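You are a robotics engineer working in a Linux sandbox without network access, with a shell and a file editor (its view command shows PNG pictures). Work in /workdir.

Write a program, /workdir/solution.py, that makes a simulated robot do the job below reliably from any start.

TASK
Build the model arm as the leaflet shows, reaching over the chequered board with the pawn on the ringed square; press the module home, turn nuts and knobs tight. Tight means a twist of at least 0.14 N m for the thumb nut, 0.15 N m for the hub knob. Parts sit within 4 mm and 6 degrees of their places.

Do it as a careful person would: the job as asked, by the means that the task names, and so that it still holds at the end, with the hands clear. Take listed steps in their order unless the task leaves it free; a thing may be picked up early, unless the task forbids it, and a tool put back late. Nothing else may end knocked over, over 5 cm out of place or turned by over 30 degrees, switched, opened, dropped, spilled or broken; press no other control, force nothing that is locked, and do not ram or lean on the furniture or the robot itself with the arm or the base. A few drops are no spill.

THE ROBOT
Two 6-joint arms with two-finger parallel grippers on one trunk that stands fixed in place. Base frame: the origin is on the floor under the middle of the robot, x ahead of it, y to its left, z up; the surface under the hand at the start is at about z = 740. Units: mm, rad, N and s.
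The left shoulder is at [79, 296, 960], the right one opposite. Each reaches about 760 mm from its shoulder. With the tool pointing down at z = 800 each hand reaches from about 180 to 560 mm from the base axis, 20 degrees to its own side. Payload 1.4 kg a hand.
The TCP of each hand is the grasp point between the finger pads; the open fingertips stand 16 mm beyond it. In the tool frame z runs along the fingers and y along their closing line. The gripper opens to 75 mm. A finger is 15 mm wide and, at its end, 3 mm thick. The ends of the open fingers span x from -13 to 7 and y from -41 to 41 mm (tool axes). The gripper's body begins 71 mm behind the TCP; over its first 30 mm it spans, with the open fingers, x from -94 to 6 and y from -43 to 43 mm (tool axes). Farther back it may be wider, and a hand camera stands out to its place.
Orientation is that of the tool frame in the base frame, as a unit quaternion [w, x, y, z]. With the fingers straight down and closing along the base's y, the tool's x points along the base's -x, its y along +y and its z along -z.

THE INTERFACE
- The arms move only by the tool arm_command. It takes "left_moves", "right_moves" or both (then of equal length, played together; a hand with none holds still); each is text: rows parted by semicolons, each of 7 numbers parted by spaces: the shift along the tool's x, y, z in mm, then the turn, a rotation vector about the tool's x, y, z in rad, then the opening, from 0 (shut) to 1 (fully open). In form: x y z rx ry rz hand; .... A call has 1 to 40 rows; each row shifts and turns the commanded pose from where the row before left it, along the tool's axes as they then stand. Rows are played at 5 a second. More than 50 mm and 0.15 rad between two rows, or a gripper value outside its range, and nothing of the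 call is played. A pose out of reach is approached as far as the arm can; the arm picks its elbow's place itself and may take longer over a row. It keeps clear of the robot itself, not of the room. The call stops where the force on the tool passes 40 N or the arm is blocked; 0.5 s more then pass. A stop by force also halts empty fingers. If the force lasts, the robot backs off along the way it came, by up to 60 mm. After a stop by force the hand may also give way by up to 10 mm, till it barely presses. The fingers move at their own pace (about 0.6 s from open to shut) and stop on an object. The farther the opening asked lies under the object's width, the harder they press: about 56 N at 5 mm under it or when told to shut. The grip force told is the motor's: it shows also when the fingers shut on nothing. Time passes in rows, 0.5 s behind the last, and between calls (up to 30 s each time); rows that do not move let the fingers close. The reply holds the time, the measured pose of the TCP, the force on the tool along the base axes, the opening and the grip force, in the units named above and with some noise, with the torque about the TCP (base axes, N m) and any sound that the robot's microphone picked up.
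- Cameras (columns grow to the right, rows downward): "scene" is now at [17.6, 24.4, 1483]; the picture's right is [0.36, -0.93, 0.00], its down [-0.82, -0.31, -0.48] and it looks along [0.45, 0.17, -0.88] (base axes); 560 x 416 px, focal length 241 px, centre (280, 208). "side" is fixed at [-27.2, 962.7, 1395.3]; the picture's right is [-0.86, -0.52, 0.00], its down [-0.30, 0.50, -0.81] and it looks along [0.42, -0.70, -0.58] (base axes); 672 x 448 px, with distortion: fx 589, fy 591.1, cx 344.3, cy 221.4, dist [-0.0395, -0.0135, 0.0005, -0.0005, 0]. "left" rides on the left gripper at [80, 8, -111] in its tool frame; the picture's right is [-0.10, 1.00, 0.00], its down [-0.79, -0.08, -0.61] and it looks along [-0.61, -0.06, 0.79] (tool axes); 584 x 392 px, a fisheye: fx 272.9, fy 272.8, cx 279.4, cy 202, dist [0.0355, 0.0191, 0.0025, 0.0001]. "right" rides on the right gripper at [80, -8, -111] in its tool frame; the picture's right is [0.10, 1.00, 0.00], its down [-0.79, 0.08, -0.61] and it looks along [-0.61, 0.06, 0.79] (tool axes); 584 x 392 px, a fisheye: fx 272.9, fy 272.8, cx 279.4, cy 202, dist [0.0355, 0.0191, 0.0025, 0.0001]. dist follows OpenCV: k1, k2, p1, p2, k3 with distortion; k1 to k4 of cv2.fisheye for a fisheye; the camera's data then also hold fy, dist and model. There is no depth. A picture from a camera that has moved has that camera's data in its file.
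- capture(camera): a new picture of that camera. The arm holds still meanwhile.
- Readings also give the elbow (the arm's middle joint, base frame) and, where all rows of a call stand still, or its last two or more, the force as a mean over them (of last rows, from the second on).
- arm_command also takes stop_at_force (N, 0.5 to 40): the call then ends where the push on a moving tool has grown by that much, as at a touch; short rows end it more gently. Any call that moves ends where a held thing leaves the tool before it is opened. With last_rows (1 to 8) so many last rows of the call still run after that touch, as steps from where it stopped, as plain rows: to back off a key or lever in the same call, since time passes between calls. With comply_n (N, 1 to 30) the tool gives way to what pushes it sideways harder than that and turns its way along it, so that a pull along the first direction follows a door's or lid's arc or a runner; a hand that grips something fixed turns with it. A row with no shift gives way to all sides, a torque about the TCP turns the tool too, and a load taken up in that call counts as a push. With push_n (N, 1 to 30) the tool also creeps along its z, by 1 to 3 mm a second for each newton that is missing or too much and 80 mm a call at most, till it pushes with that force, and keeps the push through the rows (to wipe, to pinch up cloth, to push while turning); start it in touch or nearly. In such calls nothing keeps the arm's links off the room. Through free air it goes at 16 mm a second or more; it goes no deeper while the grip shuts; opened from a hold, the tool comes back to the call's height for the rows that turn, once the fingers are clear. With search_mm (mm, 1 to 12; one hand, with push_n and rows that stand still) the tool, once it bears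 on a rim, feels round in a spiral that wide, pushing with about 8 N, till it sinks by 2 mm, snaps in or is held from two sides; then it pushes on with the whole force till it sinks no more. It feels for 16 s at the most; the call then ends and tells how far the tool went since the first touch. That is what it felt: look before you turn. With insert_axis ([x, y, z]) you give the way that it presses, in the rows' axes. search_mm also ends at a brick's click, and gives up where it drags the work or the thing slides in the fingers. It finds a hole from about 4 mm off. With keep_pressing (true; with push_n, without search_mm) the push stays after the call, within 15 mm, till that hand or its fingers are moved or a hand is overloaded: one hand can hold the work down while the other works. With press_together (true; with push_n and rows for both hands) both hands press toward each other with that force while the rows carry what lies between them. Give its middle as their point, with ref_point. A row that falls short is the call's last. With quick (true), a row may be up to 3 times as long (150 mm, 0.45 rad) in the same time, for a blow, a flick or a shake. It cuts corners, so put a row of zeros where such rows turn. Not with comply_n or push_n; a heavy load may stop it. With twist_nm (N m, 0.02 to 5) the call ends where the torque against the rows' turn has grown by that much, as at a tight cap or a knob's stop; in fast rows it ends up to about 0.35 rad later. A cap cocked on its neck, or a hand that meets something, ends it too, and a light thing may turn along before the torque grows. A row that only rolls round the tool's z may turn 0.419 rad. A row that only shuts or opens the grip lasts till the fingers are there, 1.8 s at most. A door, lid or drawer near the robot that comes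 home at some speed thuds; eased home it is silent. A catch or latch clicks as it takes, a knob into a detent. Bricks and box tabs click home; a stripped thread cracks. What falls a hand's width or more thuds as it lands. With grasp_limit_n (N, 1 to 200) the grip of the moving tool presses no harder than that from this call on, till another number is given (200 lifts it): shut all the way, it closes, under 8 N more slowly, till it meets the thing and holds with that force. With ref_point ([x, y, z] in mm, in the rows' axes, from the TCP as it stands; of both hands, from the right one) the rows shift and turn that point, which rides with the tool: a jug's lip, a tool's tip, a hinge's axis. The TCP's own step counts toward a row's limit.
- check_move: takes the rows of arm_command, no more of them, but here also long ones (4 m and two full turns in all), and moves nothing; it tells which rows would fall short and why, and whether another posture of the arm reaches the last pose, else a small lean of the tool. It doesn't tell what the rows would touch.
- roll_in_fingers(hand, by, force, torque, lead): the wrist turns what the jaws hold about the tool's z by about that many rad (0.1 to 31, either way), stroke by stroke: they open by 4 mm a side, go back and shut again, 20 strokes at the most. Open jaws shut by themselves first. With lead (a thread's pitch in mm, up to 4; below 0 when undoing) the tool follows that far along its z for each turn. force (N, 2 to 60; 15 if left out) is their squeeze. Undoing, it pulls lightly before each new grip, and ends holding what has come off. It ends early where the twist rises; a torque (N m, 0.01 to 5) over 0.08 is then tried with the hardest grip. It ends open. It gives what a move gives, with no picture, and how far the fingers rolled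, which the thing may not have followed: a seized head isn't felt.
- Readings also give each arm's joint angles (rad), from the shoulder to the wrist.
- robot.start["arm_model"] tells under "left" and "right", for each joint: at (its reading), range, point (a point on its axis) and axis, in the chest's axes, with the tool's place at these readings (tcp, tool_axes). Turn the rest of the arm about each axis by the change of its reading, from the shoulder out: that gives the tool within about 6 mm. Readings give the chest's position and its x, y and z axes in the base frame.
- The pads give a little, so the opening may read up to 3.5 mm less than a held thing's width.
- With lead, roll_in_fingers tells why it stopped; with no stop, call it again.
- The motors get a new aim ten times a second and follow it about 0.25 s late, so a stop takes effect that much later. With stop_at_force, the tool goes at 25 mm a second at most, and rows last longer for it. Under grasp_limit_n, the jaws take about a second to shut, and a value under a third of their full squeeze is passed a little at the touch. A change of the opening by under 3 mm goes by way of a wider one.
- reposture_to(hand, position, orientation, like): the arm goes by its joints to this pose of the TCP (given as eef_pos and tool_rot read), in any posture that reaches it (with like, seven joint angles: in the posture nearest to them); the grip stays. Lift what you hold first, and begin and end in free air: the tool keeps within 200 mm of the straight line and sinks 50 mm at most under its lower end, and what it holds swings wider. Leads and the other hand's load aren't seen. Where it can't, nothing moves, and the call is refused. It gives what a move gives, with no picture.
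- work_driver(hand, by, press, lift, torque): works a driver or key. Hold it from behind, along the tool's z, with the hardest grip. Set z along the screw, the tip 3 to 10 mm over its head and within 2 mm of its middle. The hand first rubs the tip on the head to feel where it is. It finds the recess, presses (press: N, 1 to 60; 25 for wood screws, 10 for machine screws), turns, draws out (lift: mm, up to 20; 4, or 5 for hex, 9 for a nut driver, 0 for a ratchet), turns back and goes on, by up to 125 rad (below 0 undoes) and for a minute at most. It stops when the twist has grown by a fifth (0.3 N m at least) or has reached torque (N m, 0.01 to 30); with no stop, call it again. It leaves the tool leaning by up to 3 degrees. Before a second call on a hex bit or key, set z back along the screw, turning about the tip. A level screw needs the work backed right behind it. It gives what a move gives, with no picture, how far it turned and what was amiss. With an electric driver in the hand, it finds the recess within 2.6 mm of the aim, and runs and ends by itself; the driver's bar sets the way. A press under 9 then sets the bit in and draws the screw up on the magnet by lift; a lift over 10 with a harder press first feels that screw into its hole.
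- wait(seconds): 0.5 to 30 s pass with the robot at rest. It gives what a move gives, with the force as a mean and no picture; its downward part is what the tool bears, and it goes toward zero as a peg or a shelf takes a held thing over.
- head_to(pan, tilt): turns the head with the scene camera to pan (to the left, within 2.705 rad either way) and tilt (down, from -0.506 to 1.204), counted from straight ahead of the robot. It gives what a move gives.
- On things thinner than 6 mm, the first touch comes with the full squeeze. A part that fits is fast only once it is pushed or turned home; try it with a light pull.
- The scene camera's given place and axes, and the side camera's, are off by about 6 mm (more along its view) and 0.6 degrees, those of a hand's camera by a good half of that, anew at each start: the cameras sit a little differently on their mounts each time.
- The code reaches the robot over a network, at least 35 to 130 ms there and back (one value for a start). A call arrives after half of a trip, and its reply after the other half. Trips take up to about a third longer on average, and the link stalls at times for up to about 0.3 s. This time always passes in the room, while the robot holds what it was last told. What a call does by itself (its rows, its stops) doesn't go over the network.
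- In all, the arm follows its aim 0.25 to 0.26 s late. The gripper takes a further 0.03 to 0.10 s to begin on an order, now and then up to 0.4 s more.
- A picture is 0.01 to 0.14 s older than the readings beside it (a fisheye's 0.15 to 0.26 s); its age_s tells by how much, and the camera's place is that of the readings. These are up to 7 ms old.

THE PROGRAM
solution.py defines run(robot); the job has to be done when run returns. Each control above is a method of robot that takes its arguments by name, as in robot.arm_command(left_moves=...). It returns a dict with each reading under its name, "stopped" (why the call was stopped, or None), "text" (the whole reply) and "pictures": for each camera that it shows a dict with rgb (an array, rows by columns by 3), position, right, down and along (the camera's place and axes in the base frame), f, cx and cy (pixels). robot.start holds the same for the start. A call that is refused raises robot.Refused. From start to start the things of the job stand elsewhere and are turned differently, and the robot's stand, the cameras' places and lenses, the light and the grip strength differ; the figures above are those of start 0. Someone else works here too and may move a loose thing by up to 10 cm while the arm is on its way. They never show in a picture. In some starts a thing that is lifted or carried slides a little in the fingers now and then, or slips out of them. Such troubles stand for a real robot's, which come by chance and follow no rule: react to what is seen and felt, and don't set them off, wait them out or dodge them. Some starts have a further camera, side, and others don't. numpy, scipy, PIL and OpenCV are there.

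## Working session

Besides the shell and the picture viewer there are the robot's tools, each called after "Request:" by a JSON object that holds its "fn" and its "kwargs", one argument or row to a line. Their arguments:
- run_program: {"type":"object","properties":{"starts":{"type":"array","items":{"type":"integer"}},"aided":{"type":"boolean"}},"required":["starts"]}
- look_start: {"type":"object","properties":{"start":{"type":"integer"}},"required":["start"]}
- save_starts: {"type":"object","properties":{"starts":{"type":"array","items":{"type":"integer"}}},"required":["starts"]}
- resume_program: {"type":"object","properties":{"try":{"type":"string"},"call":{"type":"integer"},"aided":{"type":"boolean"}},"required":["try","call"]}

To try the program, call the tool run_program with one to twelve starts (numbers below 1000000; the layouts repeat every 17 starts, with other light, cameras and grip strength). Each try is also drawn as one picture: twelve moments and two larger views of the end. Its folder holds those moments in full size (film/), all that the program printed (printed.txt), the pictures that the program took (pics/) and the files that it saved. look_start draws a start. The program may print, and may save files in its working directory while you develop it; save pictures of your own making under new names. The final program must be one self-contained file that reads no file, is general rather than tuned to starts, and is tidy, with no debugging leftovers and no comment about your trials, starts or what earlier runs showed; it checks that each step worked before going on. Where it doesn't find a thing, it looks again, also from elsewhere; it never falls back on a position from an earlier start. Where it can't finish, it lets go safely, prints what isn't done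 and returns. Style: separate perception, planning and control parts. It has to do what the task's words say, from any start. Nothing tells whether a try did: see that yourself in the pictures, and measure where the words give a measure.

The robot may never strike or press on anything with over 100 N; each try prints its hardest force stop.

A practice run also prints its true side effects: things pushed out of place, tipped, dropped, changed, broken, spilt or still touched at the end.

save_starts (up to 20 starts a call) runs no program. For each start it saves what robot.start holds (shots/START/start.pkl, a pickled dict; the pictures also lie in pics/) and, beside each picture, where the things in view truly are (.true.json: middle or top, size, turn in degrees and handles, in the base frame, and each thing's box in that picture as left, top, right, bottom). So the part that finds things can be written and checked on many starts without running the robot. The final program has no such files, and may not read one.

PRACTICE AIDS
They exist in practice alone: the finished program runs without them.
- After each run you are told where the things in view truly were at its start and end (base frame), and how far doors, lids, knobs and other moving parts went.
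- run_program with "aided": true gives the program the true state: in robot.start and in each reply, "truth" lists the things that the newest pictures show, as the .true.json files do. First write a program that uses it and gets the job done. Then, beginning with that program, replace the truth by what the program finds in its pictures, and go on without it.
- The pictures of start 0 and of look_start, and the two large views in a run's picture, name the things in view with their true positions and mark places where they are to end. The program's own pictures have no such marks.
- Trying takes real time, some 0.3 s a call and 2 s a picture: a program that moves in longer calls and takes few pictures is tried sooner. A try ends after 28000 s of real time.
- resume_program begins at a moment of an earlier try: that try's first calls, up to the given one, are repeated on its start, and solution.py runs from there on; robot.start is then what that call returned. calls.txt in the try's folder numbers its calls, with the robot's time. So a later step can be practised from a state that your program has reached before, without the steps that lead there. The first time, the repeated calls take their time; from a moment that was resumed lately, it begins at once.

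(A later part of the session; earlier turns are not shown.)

```bash
cd /workdir; cat src/e_belief.py src/e_world.py src/f_kinematics.py
```

```text
# =============================================================================
# Perception: where the hands and the parts are believed to be
# =============================================================================

SIDES = ("left", "right")

# How far an arm's true pose may be from its reading, as standard deviations.
JOINT_OFFSET = np.array([0.5, 0.7, 0.7, 3.0, 2.2, 2.4]) * DEG
JOINT_SAG = np.array([0.01, 0.1, 0.2, 0.8, 0.8, 0.5]) * DEG
JOINT_PLAY = np.array([0.08, 0.03, 0.03, 0.04, 0.06, 0.06]) * DEG
BASE_ERROR = np.r_[14, 7, 8, np.array([0.4, 1.0, 0.5]) * DEG]
LOCAL_ERROR = np.r_[0.6, 0.6, 0.6, np.full(3, 0.11) * DEG]
FLEX_ERROR = np.array([0.04, 0.03])
LENGTH_ERROR = 4.0
ARM_ERRORS = np.r_[JOINT_OFFSET, JOINT_SAG, JOINT_PLAY, BASE_ERROR, FLEX_ERROR, LENGTH_ERROR,
                   LOCAL_ERROR]
USUAL_FLEX = 0.12  # mm that the links yield, unseen by the motors, to 1 N from below
PLAY_TRAVEL = 0.004


@dataclass
class Posture:
    """An arm as its motors tell it; `play` is the way (-1 to 1) that each joint went last."""
    pose: np.ndarray
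    joints: np.ndarray
    play: np.ndarray
    force: np.ndarray


class Belief:
    """A Kalman filter over the errors of the arms' readings and the poses of things.

    A thing's pose is kept in the base frame or, if it rides on a hand as a
    camera or a held part does, in that hand's tool frame.
    """

    def __init__(self, kinematics):
        self.kinematics = kinematics
        self.postures, self.poses, self.carriers = {}, {}, {}
        self.errors = {side: np.zeros(len(ARM_ERRORS)) for side in SIDES}
        self.rows = {side: np.arange(len(ARM_ERRORS)) + i * len(ARM_ERRORS)
                     for i, side in enumerate(SIDES)}
        self.covariance = np.diag(np.tile(ARM_ERRORS, 2) ** 2)
        self._tools = {}

    def _true_tool(self, side, posture):
        """The tool's true pose at a posture, and its step per unit of each of the arm's errors."""
        arm = self.kinematics[side]
        offset, sag, play, others = np.split(self.errors[side], [6, 12, 18])
        _, load, nominal = arm.jacobian_and_load(posture.joints)
        jacobian, _, bent = arm.jacobian_and_load(posture.joints + offset + sag * load
                                                  + play * posture.play)
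        tool = bent @ inverse(nominal) @ posture.pose
        shifts = np.c_[posture.force * (1, 1, 0), posture.force * UP, tool[:3, 2]]
        rest = np.c_[step_carrier(tool[:3, 3] - arm.base), np.eye(6, 3) @ shifts, np.eye(6)]
        return (stepped(raised(tool, USUAL_FLEX * posture.force[2]), rest @ others),
                np.c_[jacobian, jacobian * load, jacobian * posture.play, rest])

    def _posture_after(self, side, pose, joints, force):
        last = self.postures.get(side, Posture(pose, joints, np.zeros(6), force))
        play = (last.play + (joints - last.joints) / PLAY_TRAVEL).clip(-1, 1)
        return Posture(pose, joints, play, force)

    def arm_moved(self, side, pose, joints, force=np.zeros(3)):
        posture = self._posture_after(side, pose, joints, force)
        step = step_between(self.postures.get(side, posture).pose, pose)
        travel = norm(step[:3]) + 150 * norm(step[3:])
        kept = np.exp(-travel / 200 - 0.03 * min(travel, 1))
        local = self.rows[side][-6:]
        self.errors[side][-6:] *= kept
        self.covariance[local] *= kept
        self.covariance[:, local] *= kept
        self.covariance[local, local] += (1 - kept ** 2) * LOCAL_ERROR ** 2
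        self.postures[side] = posture
        self._tools[side] = self._true_tool(side, posture)

    def tool(self, side, posture=None):
        return (self._true_tool(side, posture) if posture else self._tools[side])[0]

    def reading_for(self, side, tool):
        """The pose that the arm will read when its tool truly has this pose."""
        reading = stepped(tool, step_between(self.tool(side), self.postures[side].pose))
        for _ in range(2):
            joints = self.kinematics[side].joints(reading)
            if not np.isnan(joints).any():
                posture = self._posture_after(side, reading, joints, np.zeros(3))
                reading = stepped(reading, step_between(self.tool(side, posture), tool))
        return reading

    def reach(self, side):
        """The arm's kinematics, corrected by the larger of its errors."""
        arm = self.kinematics[side]
        offset, sag, _, base, _, length, _ = np.split(self.errors[side], [6, 12, 18, 24, 26, 27])
        return Reach(arm, offset + sag * arm.jacobian_and_load(self.postures[side].joints)[1],
                     shifted(turned(np.eye(4), base[3:], arm.base), base[:3]), level_pose(z=length[0]))

    def pose(self, thing):
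        side = self.carriers.get(thing)
        return self.tool(side) @ self.poses[thing] if side else self.poses[thing]

    def _rates(self, thing, point):
        """The step of a thing or a hand, referred to a point, per unit of each state."""
        rates = np.zeros((6, len(self.covariance)))
        if thing in SIDES:
            lever = point - self.tool(thing)[:3, 3]
            rates[:, self.rows[thing]] = step_carrier(lever) @ self._tools[thing][1]
        elif thing is not None:
            side = self.carriers.get(thing)
            axes = self.tool(side)[:3, :3] if side else np.eye(3)
            rates = self._rates(side, point)
            rates[:, self.rows[thing]] = (step_carrier(point - self.pose(thing)[:3, 3])
                                          @ np.kron(np.eye(2), axes))
        return rates

    def put(self, thing, pose, doubt, moves_with=None, carrier=None):
        """Sets a thing's pose in the base frame; it shares the error of `moves_with`."""
        if thing not in self.rows:
            self.rows[thing] = len(self.covariance) + np.arange(6)
            self.covariance = np.pad(self.covariance, (0, 6))
        frame = self.tool(carrier) if carrier else np.eye(4)
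        to_frame = np.kron(np.eye(2), frame[:3, :3].T)
        rates = to_frame @ (self._rates(moves_with, pose[:3, 3]) - self._rates(carrier, pose[:3, 3]))
        rows = self.rows[thing]
        self.covariance[rows] = rates @ self.covariance
        self.covariance[:, rows] = self.covariance @ rates.T
        self.covariance[np.ix_(rows, rows)] += to_frame @ doubt @ to_frame.T
        self.poses[thing], self.carriers[thing] = inverse(frame) @ pose, carrier

    def loosen(self, things, doubt, pivot=None):
        """The things may have moved, as one, by a step with this covariance about a point."""
        pivot = self.pose(things[0])[:3, 3] if pivot is None else pivot
        effect = np.zeros((len(self.covariance), 6))
        for thing in things:
            side = self.carriers.get(thing)
            axes = self.tool(side)[:3, :3] if side else np.eye(3)
            effect[self.rows[thing]] = (np.kron(np.eye(2), axes.T)
                                        @ step_carrier(self.pose(thing)[:3, 3] - pivot))
        self.covariance += effect @ doubt @ effect.T

    def doubt(self, thing, observer):
        """Covariance of the thing's pose relative to a camera, a hand or another thing."""
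        point = self.pose(thing)[:3, 3]
        rates = self._rates(thing, point) - self._rates(observer, point)
        return rates @ self.covariance @ rates.T

    def learn(self, thing, observer, doubt_before, pose, doubt_after):
        """Takes in a better estimate of the thing's pose as the observer finds it."""
        point = self.pose(thing)[:3, 3]
        rates = self._rates(thing, point) - self._rates(observer, point)
        gain = np.linalg.solve(doubt_before, rates @ self.covariance).T
        change = gain @ step_between(self.pose(thing), pose)
        self.covariance -= gain @ (doubt_before - doubt_after) @ gain.T
        self.covariance = (self.covariance + self.covariance.T) / 2
        for key, rows in self.rows.items():
            if key in SIDES:
                self.errors[key] += change[rows]
                self._tools[key] = self._true_tool(key, self.postures[key])
            else:
                self.poses[key] = stepped(self.poses[key], change[rows])

    def measure(self, thing, observer, pose, noise):
        """Takes in a measurement of the thing's pose relative to the observer."""
        before = self.doubt(thing, observer) + spread(0.01, 0.01)
        gain = before @ np.linalg.inv(before + noise)
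        found = stepped(self.pose(thing), gain @ step_between(self.pose(thing), pose))
        self.learn(thing, observer, before, found, before - gain @ before)
# =============================================================================
# Perception: keeping track of the things
# =============================================================================

STAND = "stand"
CAMERAS = {side: f"{side} camera" for side in SIDES}
GOOD_SUPPORT = 0.5


def on_table(shift, turn_deg):
    """Covariance of a step that keeps a thing flat on what it stands on."""
    return spread([shift, shift, 0.05], [0.03, 0.03, turn_deg])


def model_doubt(shape, pose, eye):
    """How far a fit may be off because the shape's sizes are not exact."""
    ray = transform(pose, shape.middle) - eye
    doubt = spread(0.15, 0.03 + 10 / shape.radius ** 1.15)
    doubt[:3, :3] += np.outer(ray, ray) * (0.12 / shape.radius) ** 2
    return doubt


class World:
    """The things on the table, with the belief about where they are."""

    def __init__(self, belief):
        self.belief = belief
        self.shapes, self.last_seen = {}, {}
        self.mounted = [BOARD]
        self.scenery = Shape()
        self.table = np.zeros(MAP_SIZE, np.uint8)

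    def add(self, thing, shape, pose, doubt, moves_with=None):
        self.shapes[thing] = shape
        self.belief.put(thing, pose, doubt, moves_with)

    def lose(self, *things):
        for thing in things:
            self.last_seen[thing] = transform(self.belief.pose(thing), self.shapes.pop(thing).middle)

    def all_but(self, *things):
        return joined([self.scenery] + [shape.at(self.belief.pose(thing))
                                        for thing, shape in self.shapes.items() if thing not in things])

    def find(self, views, steps):
        """Enters the parts of these steps that the views show; returns the other steps."""
        steps = list(steps)
        for thorough in (False, True):
            if steps:
                wanted = [LOADED_STAND if step.kind is MODEL_GRIPPER and STAND not in self.shapes
                          else step.kind for step in steps]
                found = find_parts(TableMap(views, self.all_but()), self.table, wanted, thorough)
                for kind, pose in sorted(found, key=lambda entry: -entry[1][1, 3]):
                    self._enter(steps.pop(wanted.index(kind)), kind, pose)
                    wanted.remove(kind)
        return steps

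    def _enter(self, step, kind, pose):
        doubt = on_table(4, 3 + 100 / kind.shape.radius * (kind.turns != ROUND))
        if kind is LOADED_STAND:
            self.add(STAND, STAND_SHAPE, pose, doubt)
            self.add(step.name, step.kind.shape, raised(pose, STAND_FLOOR), spread(0.5, [1, 1, 3]), STAND)
        else:
            self.add(step.name, kind.shape, pose, doubt)

    def riders(self, thing):
        """A thing with all that is mounted on it."""
        return [thing] + [rider for other in self.mounted if BASES.get(other) == thing
                          for rider in self.riders(other)]

    def jostle(self, thing):
        """A mounted part, and each of those that bear it, may have moved within its play."""
        bearer = thing
        while bearer:
            play = on_table(0.15, 0.05) if bearer == BOARD else spread([0.3, 0.3, 0.1], [0.25, 0.25, 0.7])
            self.belief.loosen([*self.riders(bearer), thing], play)
            bearer = BASES.get(bearer)

    def mount_camera(self, side, picture, opening):
        """Works out how a hand's camera sits, from where it shows the fingers."""
        view, tool = View(picture), self.belief.postures[side].pose
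        fit = locate(view, finger_outline(opening), tool, spread([2.5, 2.5, 4], 0.35, view.pose), count=4)
        seen = fit.support > GOOD_SUPPORT
        mount = inverse(fit.pose if seen else tool) @ view.pose
        tool = self.belief.tool(side)
        self.belief.put(CAMERAS[side], tool @ mount, spread(0.01, 0.01), side, side)
        self.belief.loosen([CAMERAS[side]], spread(0.5 if seen else 3, 0.3), tool[:3, 3])
        log('mount', side, fit.support)  #DEV
        return seen

    def aim(self, view, side, opening, posture=None):
        """Gives a hand's view the pose that it is now believed to have been taken from."""
        tool = self.belief.tool(side, posture)
        view.pose = tool @ self.belief.poses[CAMERAS[side]]
        view.hand = hand_shape(opening).at(tool)
        return view

    def observe(self, view, side, thing, upset=None):
        """Corrects the belief about a thing, if the view shows it; returns the fit.

        `upset` is the covariance of a step that the thing may or may not have made.
        """
        belief, camera, shape = self.belief, CAMERAS[side], self.shapes[thing]
        pose, others = belief.pose(thing), self.all_but(thing)
        doubt = belief.doubt(thing, camera) + model_doubt(shape, pose, view.eye)
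        fit = locate(view, shape, pose, doubt, others, 3)
        enough = 16 if thing != BOARD else 800 if np.trace(doubt[:3, :3]) > 30 else 150
        far = locate(view, shape, pose, doubt + upset, others, 4) if upset is not None else fit
        log('  see', thing, '%.2f/%.2f n%d s%.0f' % (fit.support, far.support, fit.samples, fit.surprise), sv(step_between(pose, fit.pose)), sv(step_between(pose, far.pose)) if far.support > fit.support + 0.03 else '')  #DEV
        if far.samples >= enough and far.support > max(fit.support + 0.06, GOOD_SUPPORT) or (
                upset is not None and fit.surprise > 25 and far.support > GOOD_SUPPORT):
            belief.loosen(self.riders(thing), upset)
            fit, doubt = far, doubt + upset
            log('  UPSET', thing)  #DEV
        fit.good = fit.samples >= enough and fit.support > (0.6 if thing == BOARD else GOOD_SUPPORT)
        note_fit(view, thing, fit)  #DEV
        if fit.good:
            belief.learn(thing, camera, doubt, fit.pose, fit.covariance)
        return fit

    def seat(self, step):
        """The pose that a step's part is to have."""
        seat = self.belief.pose(step.base) @ step.seat
        if step.pins:
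            first, second = (transform(self.belief.pose(thing), UP * self.shapes[thing].height)
                             for thing in step.pins)
            seat = level_pose(*(first + second)[:2] / 2, seat[2, 3], np.arctan2(*(second - first)[1::-1]))
        return seat

    def misfit(self, step):
        """How far a part is from its seat: sideways, upward, in tilt and in turn."""
        offset = inverse(self.seat(step)) @ self.belief.pose(step.name)
        turn = wrap(yaw_of(offset), 2 * np.pi / step.kind.turns) * (step.kind.turns != ROUND)
        return np.array([norm(offset[:2, 3]), offset[2, 3], tilt_of(offset), abs(turn)])
# =============================================================================
# Planning: what an arm can reach
# =============================================================================

MOVING_JOINTS = [0, 1, 3, 4, 5, 6]
LINK_MASSES = np.array([1.4, 1.0, 0.45, 0.4, 0.7])
LEAST_ELBOW_BEND = 0.42
PAST_THE_MIDDLE = 190


class Kinematics:
    """One arm: a turntable, three pitch joints, a sideways wrist joint and a roll joint."""

    def __init__(self, model, chest):
        self.rest = np.array(model["at"])[MOVING_JOINTS]
        self.limits = np.array(model["range"])[MOVING_JOINTS]
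        self.limits[2, 0] = max(self.limits[2, 0], LEAST_ELBOW_BEND)
        self.points = transform(chest, np.array(model["point"])[MOVING_JOINTS])
        self.axes = unit(np.array(model["axis"])[MOVING_JOINTS]) @ chest[:3, :3].T
        self.tool = chest @ make_pose(model["tcp"], orthonormal(np.transpose(model["tool_axes"])))
        self.base = self.points[0]
        wrist = self.points[5] + self.axes[5] * ((self.points[4] - self.points[5]) @ self.axes[5])
        self.wrist = transform(inverse(self.tool), wrist)
        self.shoulder = np.array([norm((self.points[1] - self.base)[:2]), self.points[1, 2]])
        self.lengths = norm(np.diff(np.vstack([self.points[1:4], wrist]), axis=0))
        self.rest_angles = self._angles(self.tool)
        self.signs = np.sign([wrap(self._angles(self.forward(self.rest + step)) - self.rest_angles)[i]
                              for i, step in enumerate(0.02 * np.eye(6))])

    def chain(self, joints):
        """A point on each joint's axis, the axes, and the tool's pose."""
        motion, points, axes = np.eye(4), [], []
        for point, axis, angle in zip(self.points, self.axes, joints - self.rest):
            points.append(transform(motion, point))
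            axes.append(motion[:3, :3] @ axis)
            motion = turned(motion, axes[-1] * angle, points[-1])
        return np.array(points), np.array(axes), motion @ self.tool

    def forward(self, joints):
        return self.chain(joints)[2]

    def jacobian_and_load(self, joints):
        """The tool's step per rad of each joint, gravity's torque (N m) on each, the tool's pose."""
        points, axes, tool = self.chain(joints)
        middles = np.vstack([(points[1:3] + points[2:4]) / 2, points[4:], points[5] + 30 * tool[:3, 2]])
        borne = np.triu(np.tile(LINK_MASSES, (6, 1)), -1)
        moments = 9.81e-3 * (borne @ middles - borne.sum(1)[:, None] * points)
        load = moments[:, 0] * axes[:, 1] - moments[:, 1] * axes[:, 0]
        return np.c_[np.cross(axes, tool[:3, 3] - points), axes].T, load, tool

    def _angles(self, poses):
        """The arm's geometric angles at tool poses; NaN beyond its reach."""
        wrist = poses[..., :3, :3] @ self.wrist + poses[..., :3, 3]
        offset = (wrist - self.base) * (1, 1, 0)
        out = unit(offset)
        aside = np.cross(UP, out)
        finger, closing = poses[..., :3, 2], poses[..., :3, 1]
        pitch = np.arctan2(finger[..., 2], (finger * out).sum(-1))
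        swing = np.arcsin((finger * aside).sum(-1).clip(-1, 1))
        roll = np.arctan2((np.cross(aside, closing) * finger).sum(-1), (aside * closing).sum(-1))
        upper, fore, hand = self.lengths
        ahead = norm(offset) - self.shoulder[0] - hand * np.cos(pitch)
        above = wrist[..., 2] - self.shoulder[1] - hand * np.sin(pitch)
        cosine = (ahead ** 2 + above ** 2 - upper ** 2 - fore ** 2) / (2 * upper * fore)
        bend = np.where(np.abs(cosine) < 1, np.arccos(np.clip(cosine, -1, 1)), np.nan)
        lift = np.arctan2(above, ahead) + np.arctan2(fore * np.sin(bend), upper + fore * np.cos(bend))
        return np.stack([np.arctan2(out[..., 1], out[..., 0]), lift, bend,
                         pitch - lift + bend, swing, roll], -1)

    def joints(self, poses):
        return self.rest + self.signs * (self._angles(np.asarray(poses)) - self.rest_angles)


class Reach:
    """Kinematics in terms of the tool's true poses and the joints' readings."""

    def __init__(self, arm, offsets, mount, extension):
        self.arm, self.offsets, self.mount, self.extension = arm, offsets, mount, extension
        self.base = arm.base
        self.low = arm.limits[:, 0] - offsets.clip(max=0)
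        self.high = arm.limits[:, 1] - offsets.clip(min=0)

    def joints(self, poses):
        return self.arm.joints(inverse(self.mount) @ poses @ inverse(self.extension)) - self.offsets

    def forward(self, joints):
        return self.mount @ self.arm.forward(joints + self.offsets) @ self.extension

    def margin(self, poses):
        """How far the joint nearest to its end is from it; negative out of reach."""
        poses = np.asarray(poses)
        joints = self.joints(poses)
        room = np.minimum(joints - self.low, self.high - joints).min(-1)
        own_side = poses[..., 1, 3] * np.sign(self.base[1]) + PAST_THE_MIDDLE
        return np.nan_to_num(np.minimum(room, own_side / 400), nan=-1.0)

    def outward(self, point):
        return unit((point - self.base) * (1, 1, 0))

    def pose_at(self, bearing, radius, height, lean):
        """A tool pose by its bearing (degrees, toward the arm's own side) and outward lean."""
        turn = level_pose(*self.base[:2], 0, bearing * DEG * np.sign(self.base[1]))
        return turn @ make_pose((radius, 0, height), leaning_axes(lean * DEG))


def leaning_axes(lean):
    """The axes of a tool that has its camera toward -x and points down and, by the lean, along x."""
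    return rotation((0, -lean, 0)) @ np.diag([-1.0, 1.0, -1.0])
```

```bash
cd /workdir; cat src/g_planning.py src/h_arms.py
```

```text
# =============================================================================
# Planning: grasps, stopovers and paths
# =============================================================================

LEANS = np.array([-33, -24, -12, 0, 8, 16, 24, 32, 39, 45, 50, 56]) * DEG
JAW_GAPS = (10.0, 6.0, 3.5)
HOVER = 12.0
LEAST_MARGIN = 0.04
FURNITURE = (block(600, 0, 1000, 1800, TABLE_Z - 50, TABLE_Z) + block(0, 0, 330, 900, 600, 905)
             + block(0, 0, 100, 110, 900, 1500) + block(60, 300, 130, 130, 900, 1030)
             + block(60, -300, 130, 130, 900, 1030))


@dataclass
class Berth:
    """A pose of a part at rest, and how far it has to rise to come free."""
    pose: np.ndarray
    depth: float = 0.0


@dataclass
class Transfer:
    """One pick and place, with the tool's pose in the part's frame before and after the jaws shut."""
    cost: float
    side: str
    grip: Grip
    approach: np.ndarray
    grasp: np.ndarray
    target: Berth
    pick_opening: float
    release_opening: float


def grasp_of(grip, yaw, lean, roll=0.0):
    """The tool's pose with the end of the fingers over the grip's middle, at the tips' height."""
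    axes = rotation((0, 0, yaw)) @ rotation((roll, 0, 0)) @ leaning_axes(lean)
    anchor = axes @ (np.clip(lean / (8 * DEG), -4, 2.5) - 0.5, 0, FINGERTIP)
    lowest = min(axes[2] @ (x, side * (grip.width / 2 + 9), FINGERTIP)
                 for x in (-7, FINGER_FRONT) for side in (-1, 1))
    return make_pose((grip.x - anchor[0], grip.y - anchor[1], grip.tip - lowest), axes)


@cache
def grasps_of(kind):
    """Grips, each with a row of equivalent grasps: as the part is held, and as it is approached."""
    yaws = {"y": (0, 180), "x": (90, 270), "any": range(0, 360, 10)}
    symmetries = np.array([level_pose(yaw=2 * np.pi * turn / kind.turns) for turn in range(kind.turns)])
    grips, *grasps = zip(*(
        (grip, symmetries @ grasp_of(grip, yaw * DEG, lean),
         symmetries @ grasp_of(grip, yaw * DEG + grip.swing, lean, grip.roll))
        for grip in kind.grips for yaw in yaws[grip.across]
        if yaw - yaws[grip.across][0] < 360 / kind.turns for lean in LEANS))
    return grips, *np.array(grasps)


def widest_opening(kind, grip, grasp):
    """How far the hand can open at a grasp and stay clear of the rest of the part."""
    widest = 0
    for jaw_gap in sorted(JAW_GAPS):
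        if kind.shape.gap(hand_hull(grip.width + 2 * jaw_gap), raised(grasp, 2), 2) < 1.5:
            return widest
        widest = grip.width + 2 * jaw_gap
    return FULL_OPENING


def headroom(kind, grip, berth):
    """How far the hand rises at a berth to be clear of it, with the part or without."""
    return max(berth.depth, kind.shape.height - grip.tip) + HOVER


def reach_cost(reach, tools, rise):
    """How awkward tool poses are for an arm that also has to rise from them."""
    margin = np.minimum(*(reach.margin(tools + np.multiply.outer(height, level_pose(z=1) - np.eye(4)))
                          for height in (-6, rise)))
    lean = np.arccos(np.clip(-tools[..., 2, 2], -1, 1))
    cost = 0.8 * np.maximum(1 - margin / 0.16, 0) + (lean / (38 * DEG)) ** 2
    return np.where(margin > LEAST_MARGIN, cost, np.inf)


class Planner:
    """Plans for one part, among the things that stand round it."""

    def __init__(self, reaches, obstacles):
        self.reaches, self.things = reaches, obstacles
        self.obstacles = obstacles + FURNITURE
        self._openings = {}

    def opening_at(self, tool, width, widest):
        """The cost of the tightness round a grip, and how far the hand can open there."""
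        key = width, widest, *np.rint(tool[:3].ravel() * 50)
        if key not in self._openings:
            best = np.inf, None
            for cost, jaw_gap in zip((0, 0.1, 0.4), JAW_GAPS):
                opening = width + 2 * jaw_gap
                if cost >= best[0] or opening > widest:
                    continue
                gap = self.obstacles.gap(hand_hull(opening), raised(tool, 3), 4)
                if gap > 1.5 and self.obstacles.gap(hand_hull(opening), raised(tool, 35), 2) > 1.5:
                    best = min(best, (cost + 0.3 * (4 - gap), opening))
            self._openings[key] = best
        return self._openings[key]

    def _best_turn(self, tools, costs, width, widest):
        """Cost, index and opening of the best of some equivalent tool poses."""
        best = np.inf, 0, None
        for index in np.argsort(costs):
            if costs[index] >= best[0]:
                break
            cost, opening = self.opening_at(tools[index], width, widest)
            if costs[index] + cost < best[0]:
                best = costs[index] + cost, index, opening
        return best

    def _options(self, kind, source, target):
        """Every hand and grasp with its least cost and, for both ends, its poses and costs."""
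        grips, held, approached = grasps_of(kind)
        for side, reach in self.reaches.items():
            ends = []
            for berth, grasps, weight in ((source, approached, 0.6), (target, held, 1.0)):
                rise = np.array([[headroom(kind, grip, berth)] for grip in grips])
                ends += berth.pose @ grasps, weight * reach_cost(reach, berth.pose @ grasps, rise)
            least = ends[1].min(1) + ends[3].min(1)
            for i in np.flatnonzero(least < np.inf):
                yield least[i] + grips[i].cost, side, grips[i], held[i], *(end[i] for end in ends)

    def transfer(self, kind, source, target, limit=np.inf):
        """The best way, if any costs less than the limit, to take a part from one berth to another."""
        best = None
        options = sorted(self._options(kind, source, target), key=lambda option: option[0])
        for least, side, grip, held, picks, pick_costs, places, place_costs in options:
            if least >= limit:
                break
            span = (grip.width + 18 * abs(np.sin(grip.swing))) / np.cos(grip.swing)
            widest = widest_opening(kind, grip, held[0])
            pick_cost, i, pick_opening = self._best_turn(picks, pick_costs, round(span), widest)
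            swung = picks[i] @ inverse(held[i])
            if pick_cost >= limit or grip.swing and self.things.gap(kind.shape, swung, 3) < 3:
                continue
            place_cost, j, release_opening = self._best_turn(places, place_costs, grip.width, widest)
            if pick_cost + place_cost + grip.cost < limit:
                limit = pick_cost + place_cost + grip.cost
                best = Transfer(limit, side, grip, inverse(source.pose) @ picks[i], held[i],
                                Berth(places[j] @ inverse(held[i]), target.depth),
                                pick_opening, min(release_opening, grip.width + 12))
        return best

    def free_spots(self, kind, table, turns):
        """Berths on the table, well clear of everything, before each arm and between the two."""
        blocked = (footprint(self.things) | (table == 0)).astype(np.float32)
        half = int((kind.shape.radius + 30) / CELL)
        centred = level_pose(*-kind.shape.middle[:2])
        for yaw in np.arange(0, 359 / turns, 30) * DEG:
            turn = level_pose(yaw=yaw) @ centred
            cells = footprint(kind.shape.at(turn), -CELL * half, (2 * half + 1,) * 2)
            room = cv2.dilate(cells, round_kernel(18)).astype(np.float32)
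            spots = MAP_CORNER + CELL * np.argwhere(cv2.filter2D(blocked, -1, room) < 0.5)
            anchors = (300, 0), (400, 0), (380, 280), (380, -280)
            for index in {norm(spots - anchor).argmin() for anchor in anchors if len(spots)}:
                yield Berth(level_pose(*spots[index], TABLE_Z) @ turn)

    def route(self, kind, source, target, table):
        """The transfers to the target: one, or two by way of a stopover on the table."""
        direct = self.transfer(kind, source, target)
        best, limit = ([direct], direct.cost - 1.2) if direct else ([], np.inf)
        if limit < 0.5:
            return best

        def least_cost(spot):
            return sum(min((option[0] for option in self._options(kind, *leg)), default=np.inf)
                       for leg in ((source, spot), (spot, target)))

        spots = [(least_cost(spot), spot) for spot in self.free_spots(kind, table, kind.turns)]
        for least, spot in sorted(spots, key=lambda entry: entry[0]):
            first = least < limit - 0.2 and self.transfer(kind, source, spot, limit)
            second = first and self.transfer(kind, first.target, target, limit - first.cost)
            if second:
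                best, limit = [first, second], first.cost + second.cost
        return best

    def resting_place(self, kind, side, grasp, width, table):
        """The best spot on the table for a part that a hand holds by this grasp, or None."""
        def cost(spot):
            tool = spot.pose @ grasp
            return (reach_cost(self.reaches[side], tool, kind.shape.height + HOVER)
                    + self.opening_at(tool, width, FULL_OPENING)[0])

        spot = min(self.free_spots(kind, table, 1), key=cost, default=None)
        return spot if spot and cost(spot) < np.inf else None

    def vantage(self, side, tool, hull, blinds, camera, marks):
        """A tool pose near this one from which its camera sees the marks past the blinds."""
        away = unit(tool[:3, :3] @ camera[:3, 3] * (-1, -1, 0))
        shifts = [away * ahead + np.cross(UP, away) * aside + UP * rise
                  for ahead in (0, 12) for aside in (0, -22, 22) for rise in (0, 10, 20)]

        def worth(shift):
            pose = shifted(tool, shift)
            if shift.any() and (self.reaches[side].margin(pose) < LEAST_MARGIN
                                or self.obstacles.gap(hull, pose, 8) < 8):
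                return -np.inf
            hidden = blinds.hides(transform(inverse(pose), marks), camera[:3, 3], 2.5)
            return -hidden.sum() / (len(marks) + 1) - norm(shift) / 100

        return shifted(tool, max(shifts, key=worth))

    def stroke(self, grip, seat):
        """The hand, its first pose and the angle of the best clockwise stroke on a nut or knob."""
        step, best = 10 * DEG, (0, None, None, 0)
        for lean, (side, reach) in itertools.product(sorted(LEANS, key=abs), self.reaches.items()):
            ease = np.cos(lean) ** 4
            if best[0] >= ease * LONGEST_STROKE:
                break
            tools = np.array([seat @ grasp_of(grip, -yaw, lean) for yaw in np.arange(36) * step])
            free = [cost < np.inf and self.obstacles.gap(hand_hull(grip.width + 2 * STROKE_GAP), tool, 4) > 3
                    for tool, cost in zip(tools, reach_cost(reach, tools, 22))]
            for first in range(len(tools)):
                angle = min((np.argmin(np.r_[np.roll(free, -first), False]) - 1) * step, LONGEST_STROKE)
                if ease * angle > best[0]:
                    best = ease * angle, side, tools[first], angle
        return best[1:]

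    def path(self, side, start, goal, hull):
        """Joint angles to pass between two tool poses with a hull clear of everything, or None."""
        reach = self.reaches[side]
        ends = [(pose[:3, 3], self.obstacles.gap(hull, pose, PATH_GAP)) for pose in (start, goal)]
        near = norm(goal[:2, 3] - start[:2, 3]) < 50
        lowest = max(start[2, 3], goal[2, 3], TABLE_Z + CRUISE_HEIGHT + hull.height)
        routes = ([lifted(reach, start, lowest + rise, radius), lifted(reach, goal, lowest + rise, radius)]
                  for rise in (10, 40, 70, 100, 140, 190) for radius in (np.inf, 420, 320))
        for vias in itertools.chain([[]] * int(near), routes):
            corners = reach.joints(np.array([start, *vias, goal]))
            if not np.isnan(corners).any() and all(reach.margin(via) > 0 for via in vias):
                if all(self._leg_is_clear(reach, *leg, hull, ends) for leg in itertools.pairwise(corners)):
                    return corners
        return None

    def _leg_is_clear(self, reach, first, last, hull, ends):
        count = int(norm((last - first) * JOINT_LEVERS) / 18) + 2
        for joints in np.linspace(first, last, count)[1:]:
            tool = reach.forward(joints)
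            needed = min(PATH_GAP, *(gap - 2 + 0.12 * norm(tool[:2, 3] - end[:2]) for end, gap in ends))
            if self.obstacles.gap(hull, tool, max(needed, 1)) < needed:
                return False
        return True


LONGEST_STROKE = 200 * DEG
STROKE_GAP = 5.0
PATH_GAP = 16.0
CRUISE_HEIGHT = 45.0
JOINT_LEVERS = np.array([500, 450, 350, 250, 200, 120])


def lifted(reach, tool, height, radius):
    """A tool pose at this height and within this radius, leaning as little more as need be."""
    out = reach.outward(tool[:3, 3])
    excess = max((tool[:3, 3] - reach.base) @ out - radius, 0)
    tool = shifted(tool, UP * (height - tool[2, 3]) - out * excess)
    poses = [turned(tool, np.cross(out, UP) * lean * DEG, tool[:3, 3])
             for lean in (0, 6, -6, 12, -12, 20, 30, 40, 50, 60, 75)]
    return poses[np.argmax(reach.margin(poses) > LEAST_MARGIN)]
# =============================================================================
# Control: moving the arms
# =============================================================================

ROW_SHIFT, ROW_TURN, CALL_ROWS = 46.0, 0.145, 40
JOINT_STIFFNESS = np.array([80, 80, 80, 10, 10, 10.0])  # N m per rad
LARGEST_TRIM = np.r_[8, 8, 14, np.full(3, 3 * DEG)]


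class Setback(Exception):
    """Something has not gone as planned; the step can be taken up again."""


def eased(count):
    """Shares of a way for rows that start and end gently."""
    weights = np.r_[0.5, np.ones(max(count - 1, 0)), 0.5, 0.2]
    return np.cumsum(weights) / weights.sum()


def rows_between(start, end, shift=ROW_SHIFT, turn=ROW_TURN):
    step = step_between(start, end)
    return int(max(norm(step[:3]) / shift, norm(step[3:]) / turn)) + 1


def straight(start, end, shares):
    return [stepped(start, step_between(start, end) * share) for share in shares]


class Arms:
    """Sends rows to the robot and keeps the belief abreast of its readings.

    An arm's trim is the step by which its command has lately led its reading in free air.
    """

    def __init__(self, robot):
        start = robot.start
        chest = make_pose(start["chest position"], orthonormal(np.transpose(start["chest axes"])))
        self.robot, self.reply = robot, start
        self.kinematics = {side: Kinematics(start["arm_model"][side], chest) for side in SIDES}
        self.belief = Belief(self.kinematics)
        self.commands = {side: self.reading(side) for side in SIDES}
        self.trims = {side: np.zeros(6) for side in SIDES}
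        self.openings = {side: min(self.width(side), FULL_OPENING) for side in SIDES}
        self._take(start)

    def joints(self, side):
        return np.array(self.reply[f"{side}_joint angles"])[MOVING_JOINTS]

    def reading(self, side):
        return make_pose(self.reply[f"{side}_eef_pos"],
                         self.kinematics[side].forward(self.joints(side))[:3, :3])

    def width(self, side):
        return self.reply[f"{side}_gripper_width"]

    def lift_force(self, side):
        return self.reply[f"{side}_force"][2]

    def _take(self, reply):
        self.reply = reply
        for side in SIDES:
            force = self.lift_force(side) - np.clip(self.lift_force(side), -2, 1.5)
            self.belief.arm_moved(side, self.reading(side), self.joints(side), UP * force)

    def play(self, paths, **options):
        """Commands each given hand through its poses, which are meant as readings."""
        sides, last, poses = list(paths), [self.commands[side] for side in paths], []
        turn = ROW_TURN * (3 if options.get("quick") else 1)
        for goals in zip(*paths.values()):
            count = max(rows_between(a, b, ROW_SHIFT, turn) for a, b in zip(last, goals))
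            poses += zip(*(straight(a, b, np.arange(1, count + 1) / count) for a, b in zip(last, goals)))
            last = goals
        for first in range(0, len(poses), CALL_ROWS):
            self._call(dict(zip(sides, zip(*poses[first:first + CALL_ROWS]))), options)

    def _call(self, paths, options):
        moves = {}
        for side, poses in paths.items():
            steps = [inverse(a) @ b for a, b in zip((self.commands[side], *poses), poses)]
            rows = [np.r_[step[:3, 3], rotation_vector(step), self.openings[side] / FULL_OPENING]
                    for step in steps]
            moves[f"{side}_moves"] = "; ".join(" ".join(f"{value:.5f}" for value in row) for row in rows)
        reply = self.robot.arm_command(**moves, **options)
        self.commands.update({side: make_pose(poses[-1][:3, 3], orthonormal(poses[-1][:3, :3]))
                              for side, poses in paths.items()})
        self._take(reply)
        trouble = reply["stopped"] or "approached as far as" in reply["text"] and "a pose was out of reach"
        if trouble:
            self.commands.update({side: self.reading(side) for side in paths})
            raise Setback(trouble)

    def sweep(self, goals):
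        """Takes hands to readings by turning their joints evenly."""
        ways = {side: (self.kinematics[side], self.joints(side), self.kinematics[side].joints(goal))
                for side, goal in goals.items()}
        shares = eased(max(self._rows_for(*way) for way in ways.values()))
        self.play({side: [arm.forward(first + (last - first) * share) for share in (*shares, 1, 1)]
                   for side, (arm, first, last) in ways.items()})

    @staticmethod
    def _rows_for(arm, first, last):
        poses = [arm.forward(joints) for joints in np.linspace(first, last, 5)]
        return max(rows_between(a, b, ROW_SHIFT / 4.6, ROW_TURN / 4.1) for a, b in itertools.pairwise(poses))

    def follow(self, side, corners, goal):
        """Passes through rows of joint angles, and ends with the tool truly at the goal."""
        arm, poses = self.kinematics[side], []
        for first, last in itertools.pairwise(corners):
            poses += [arm.forward(first + (last - first) * share)
                      for share in eased(self._rows_for(arm, first, last))]
        end = stepped(self.belief.reading_for(side, goal), self.trims[side] / 2)
        rest = step_between(poses[-1], end)
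        self.play({side: [stepped(pose, rest * (i + 1) / len(poses)) for i, pose in enumerate(poses)]
                   + [end]})
        self.retrim(side, 0.8)

    def retrim(self, side, gain):
        lead = step_between(self.reading(side), self.commands[side])
        self.trims[side] += gain * (lead.clip(-LARGEST_TRIM, LARGEST_TRIM) - self.trims[side])

    def command_for(self, side, tool):
        """The command that takes the tool to a true pose."""
        return stepped(self.belief.reading_for(side, tool), self.trims[side])

    def glide(self, side, command, pace, rest=0):
        """Goes straight to a command at `pace` mm a row, then rests for some rows."""
        count = rows_between(self.commands[side], command, pace, 0.1)
        shares = eased(count) if count > 2 else (0.5, 1)
        self.play({side: straight(self.commands[side], command, shares) + [command] * rest})

    def move(self, side, tool, pace=15.0, rest=0, free=True):
        """Takes the tool straight to a true pose; `free` tells that nothing will be in its way."""
        self.glide(side, self.command_for(side, tool), pace, rest)
        if free:
            self.retrim(side, 0.7)

    def set_opening(self, side, opening, **options):
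        self.openings[side] = opening
        self.play({side: [self.commands[side]]}, **options)

    def relax(self, side):
        """Brings the command back to where the tool is, so that it barely presses."""
        self.glide(side, stepped(self.reading(side), self.trims[side] / 2), 12)

    def sag(self, side, point):
        """The step of the command that makes a tool at rest press down by 1 N more at a point."""
        jacobian = self.kinematics[side].jacobian_and_load(self.joints(side))[0]
        wrench = np.r_[-UP, np.cross(point - self.belief.tool(side)[:3, 3], -UP)] / 1000
        return jacobian @ (jacobian.T @ wrench / JOINT_STIFFNESS)
```

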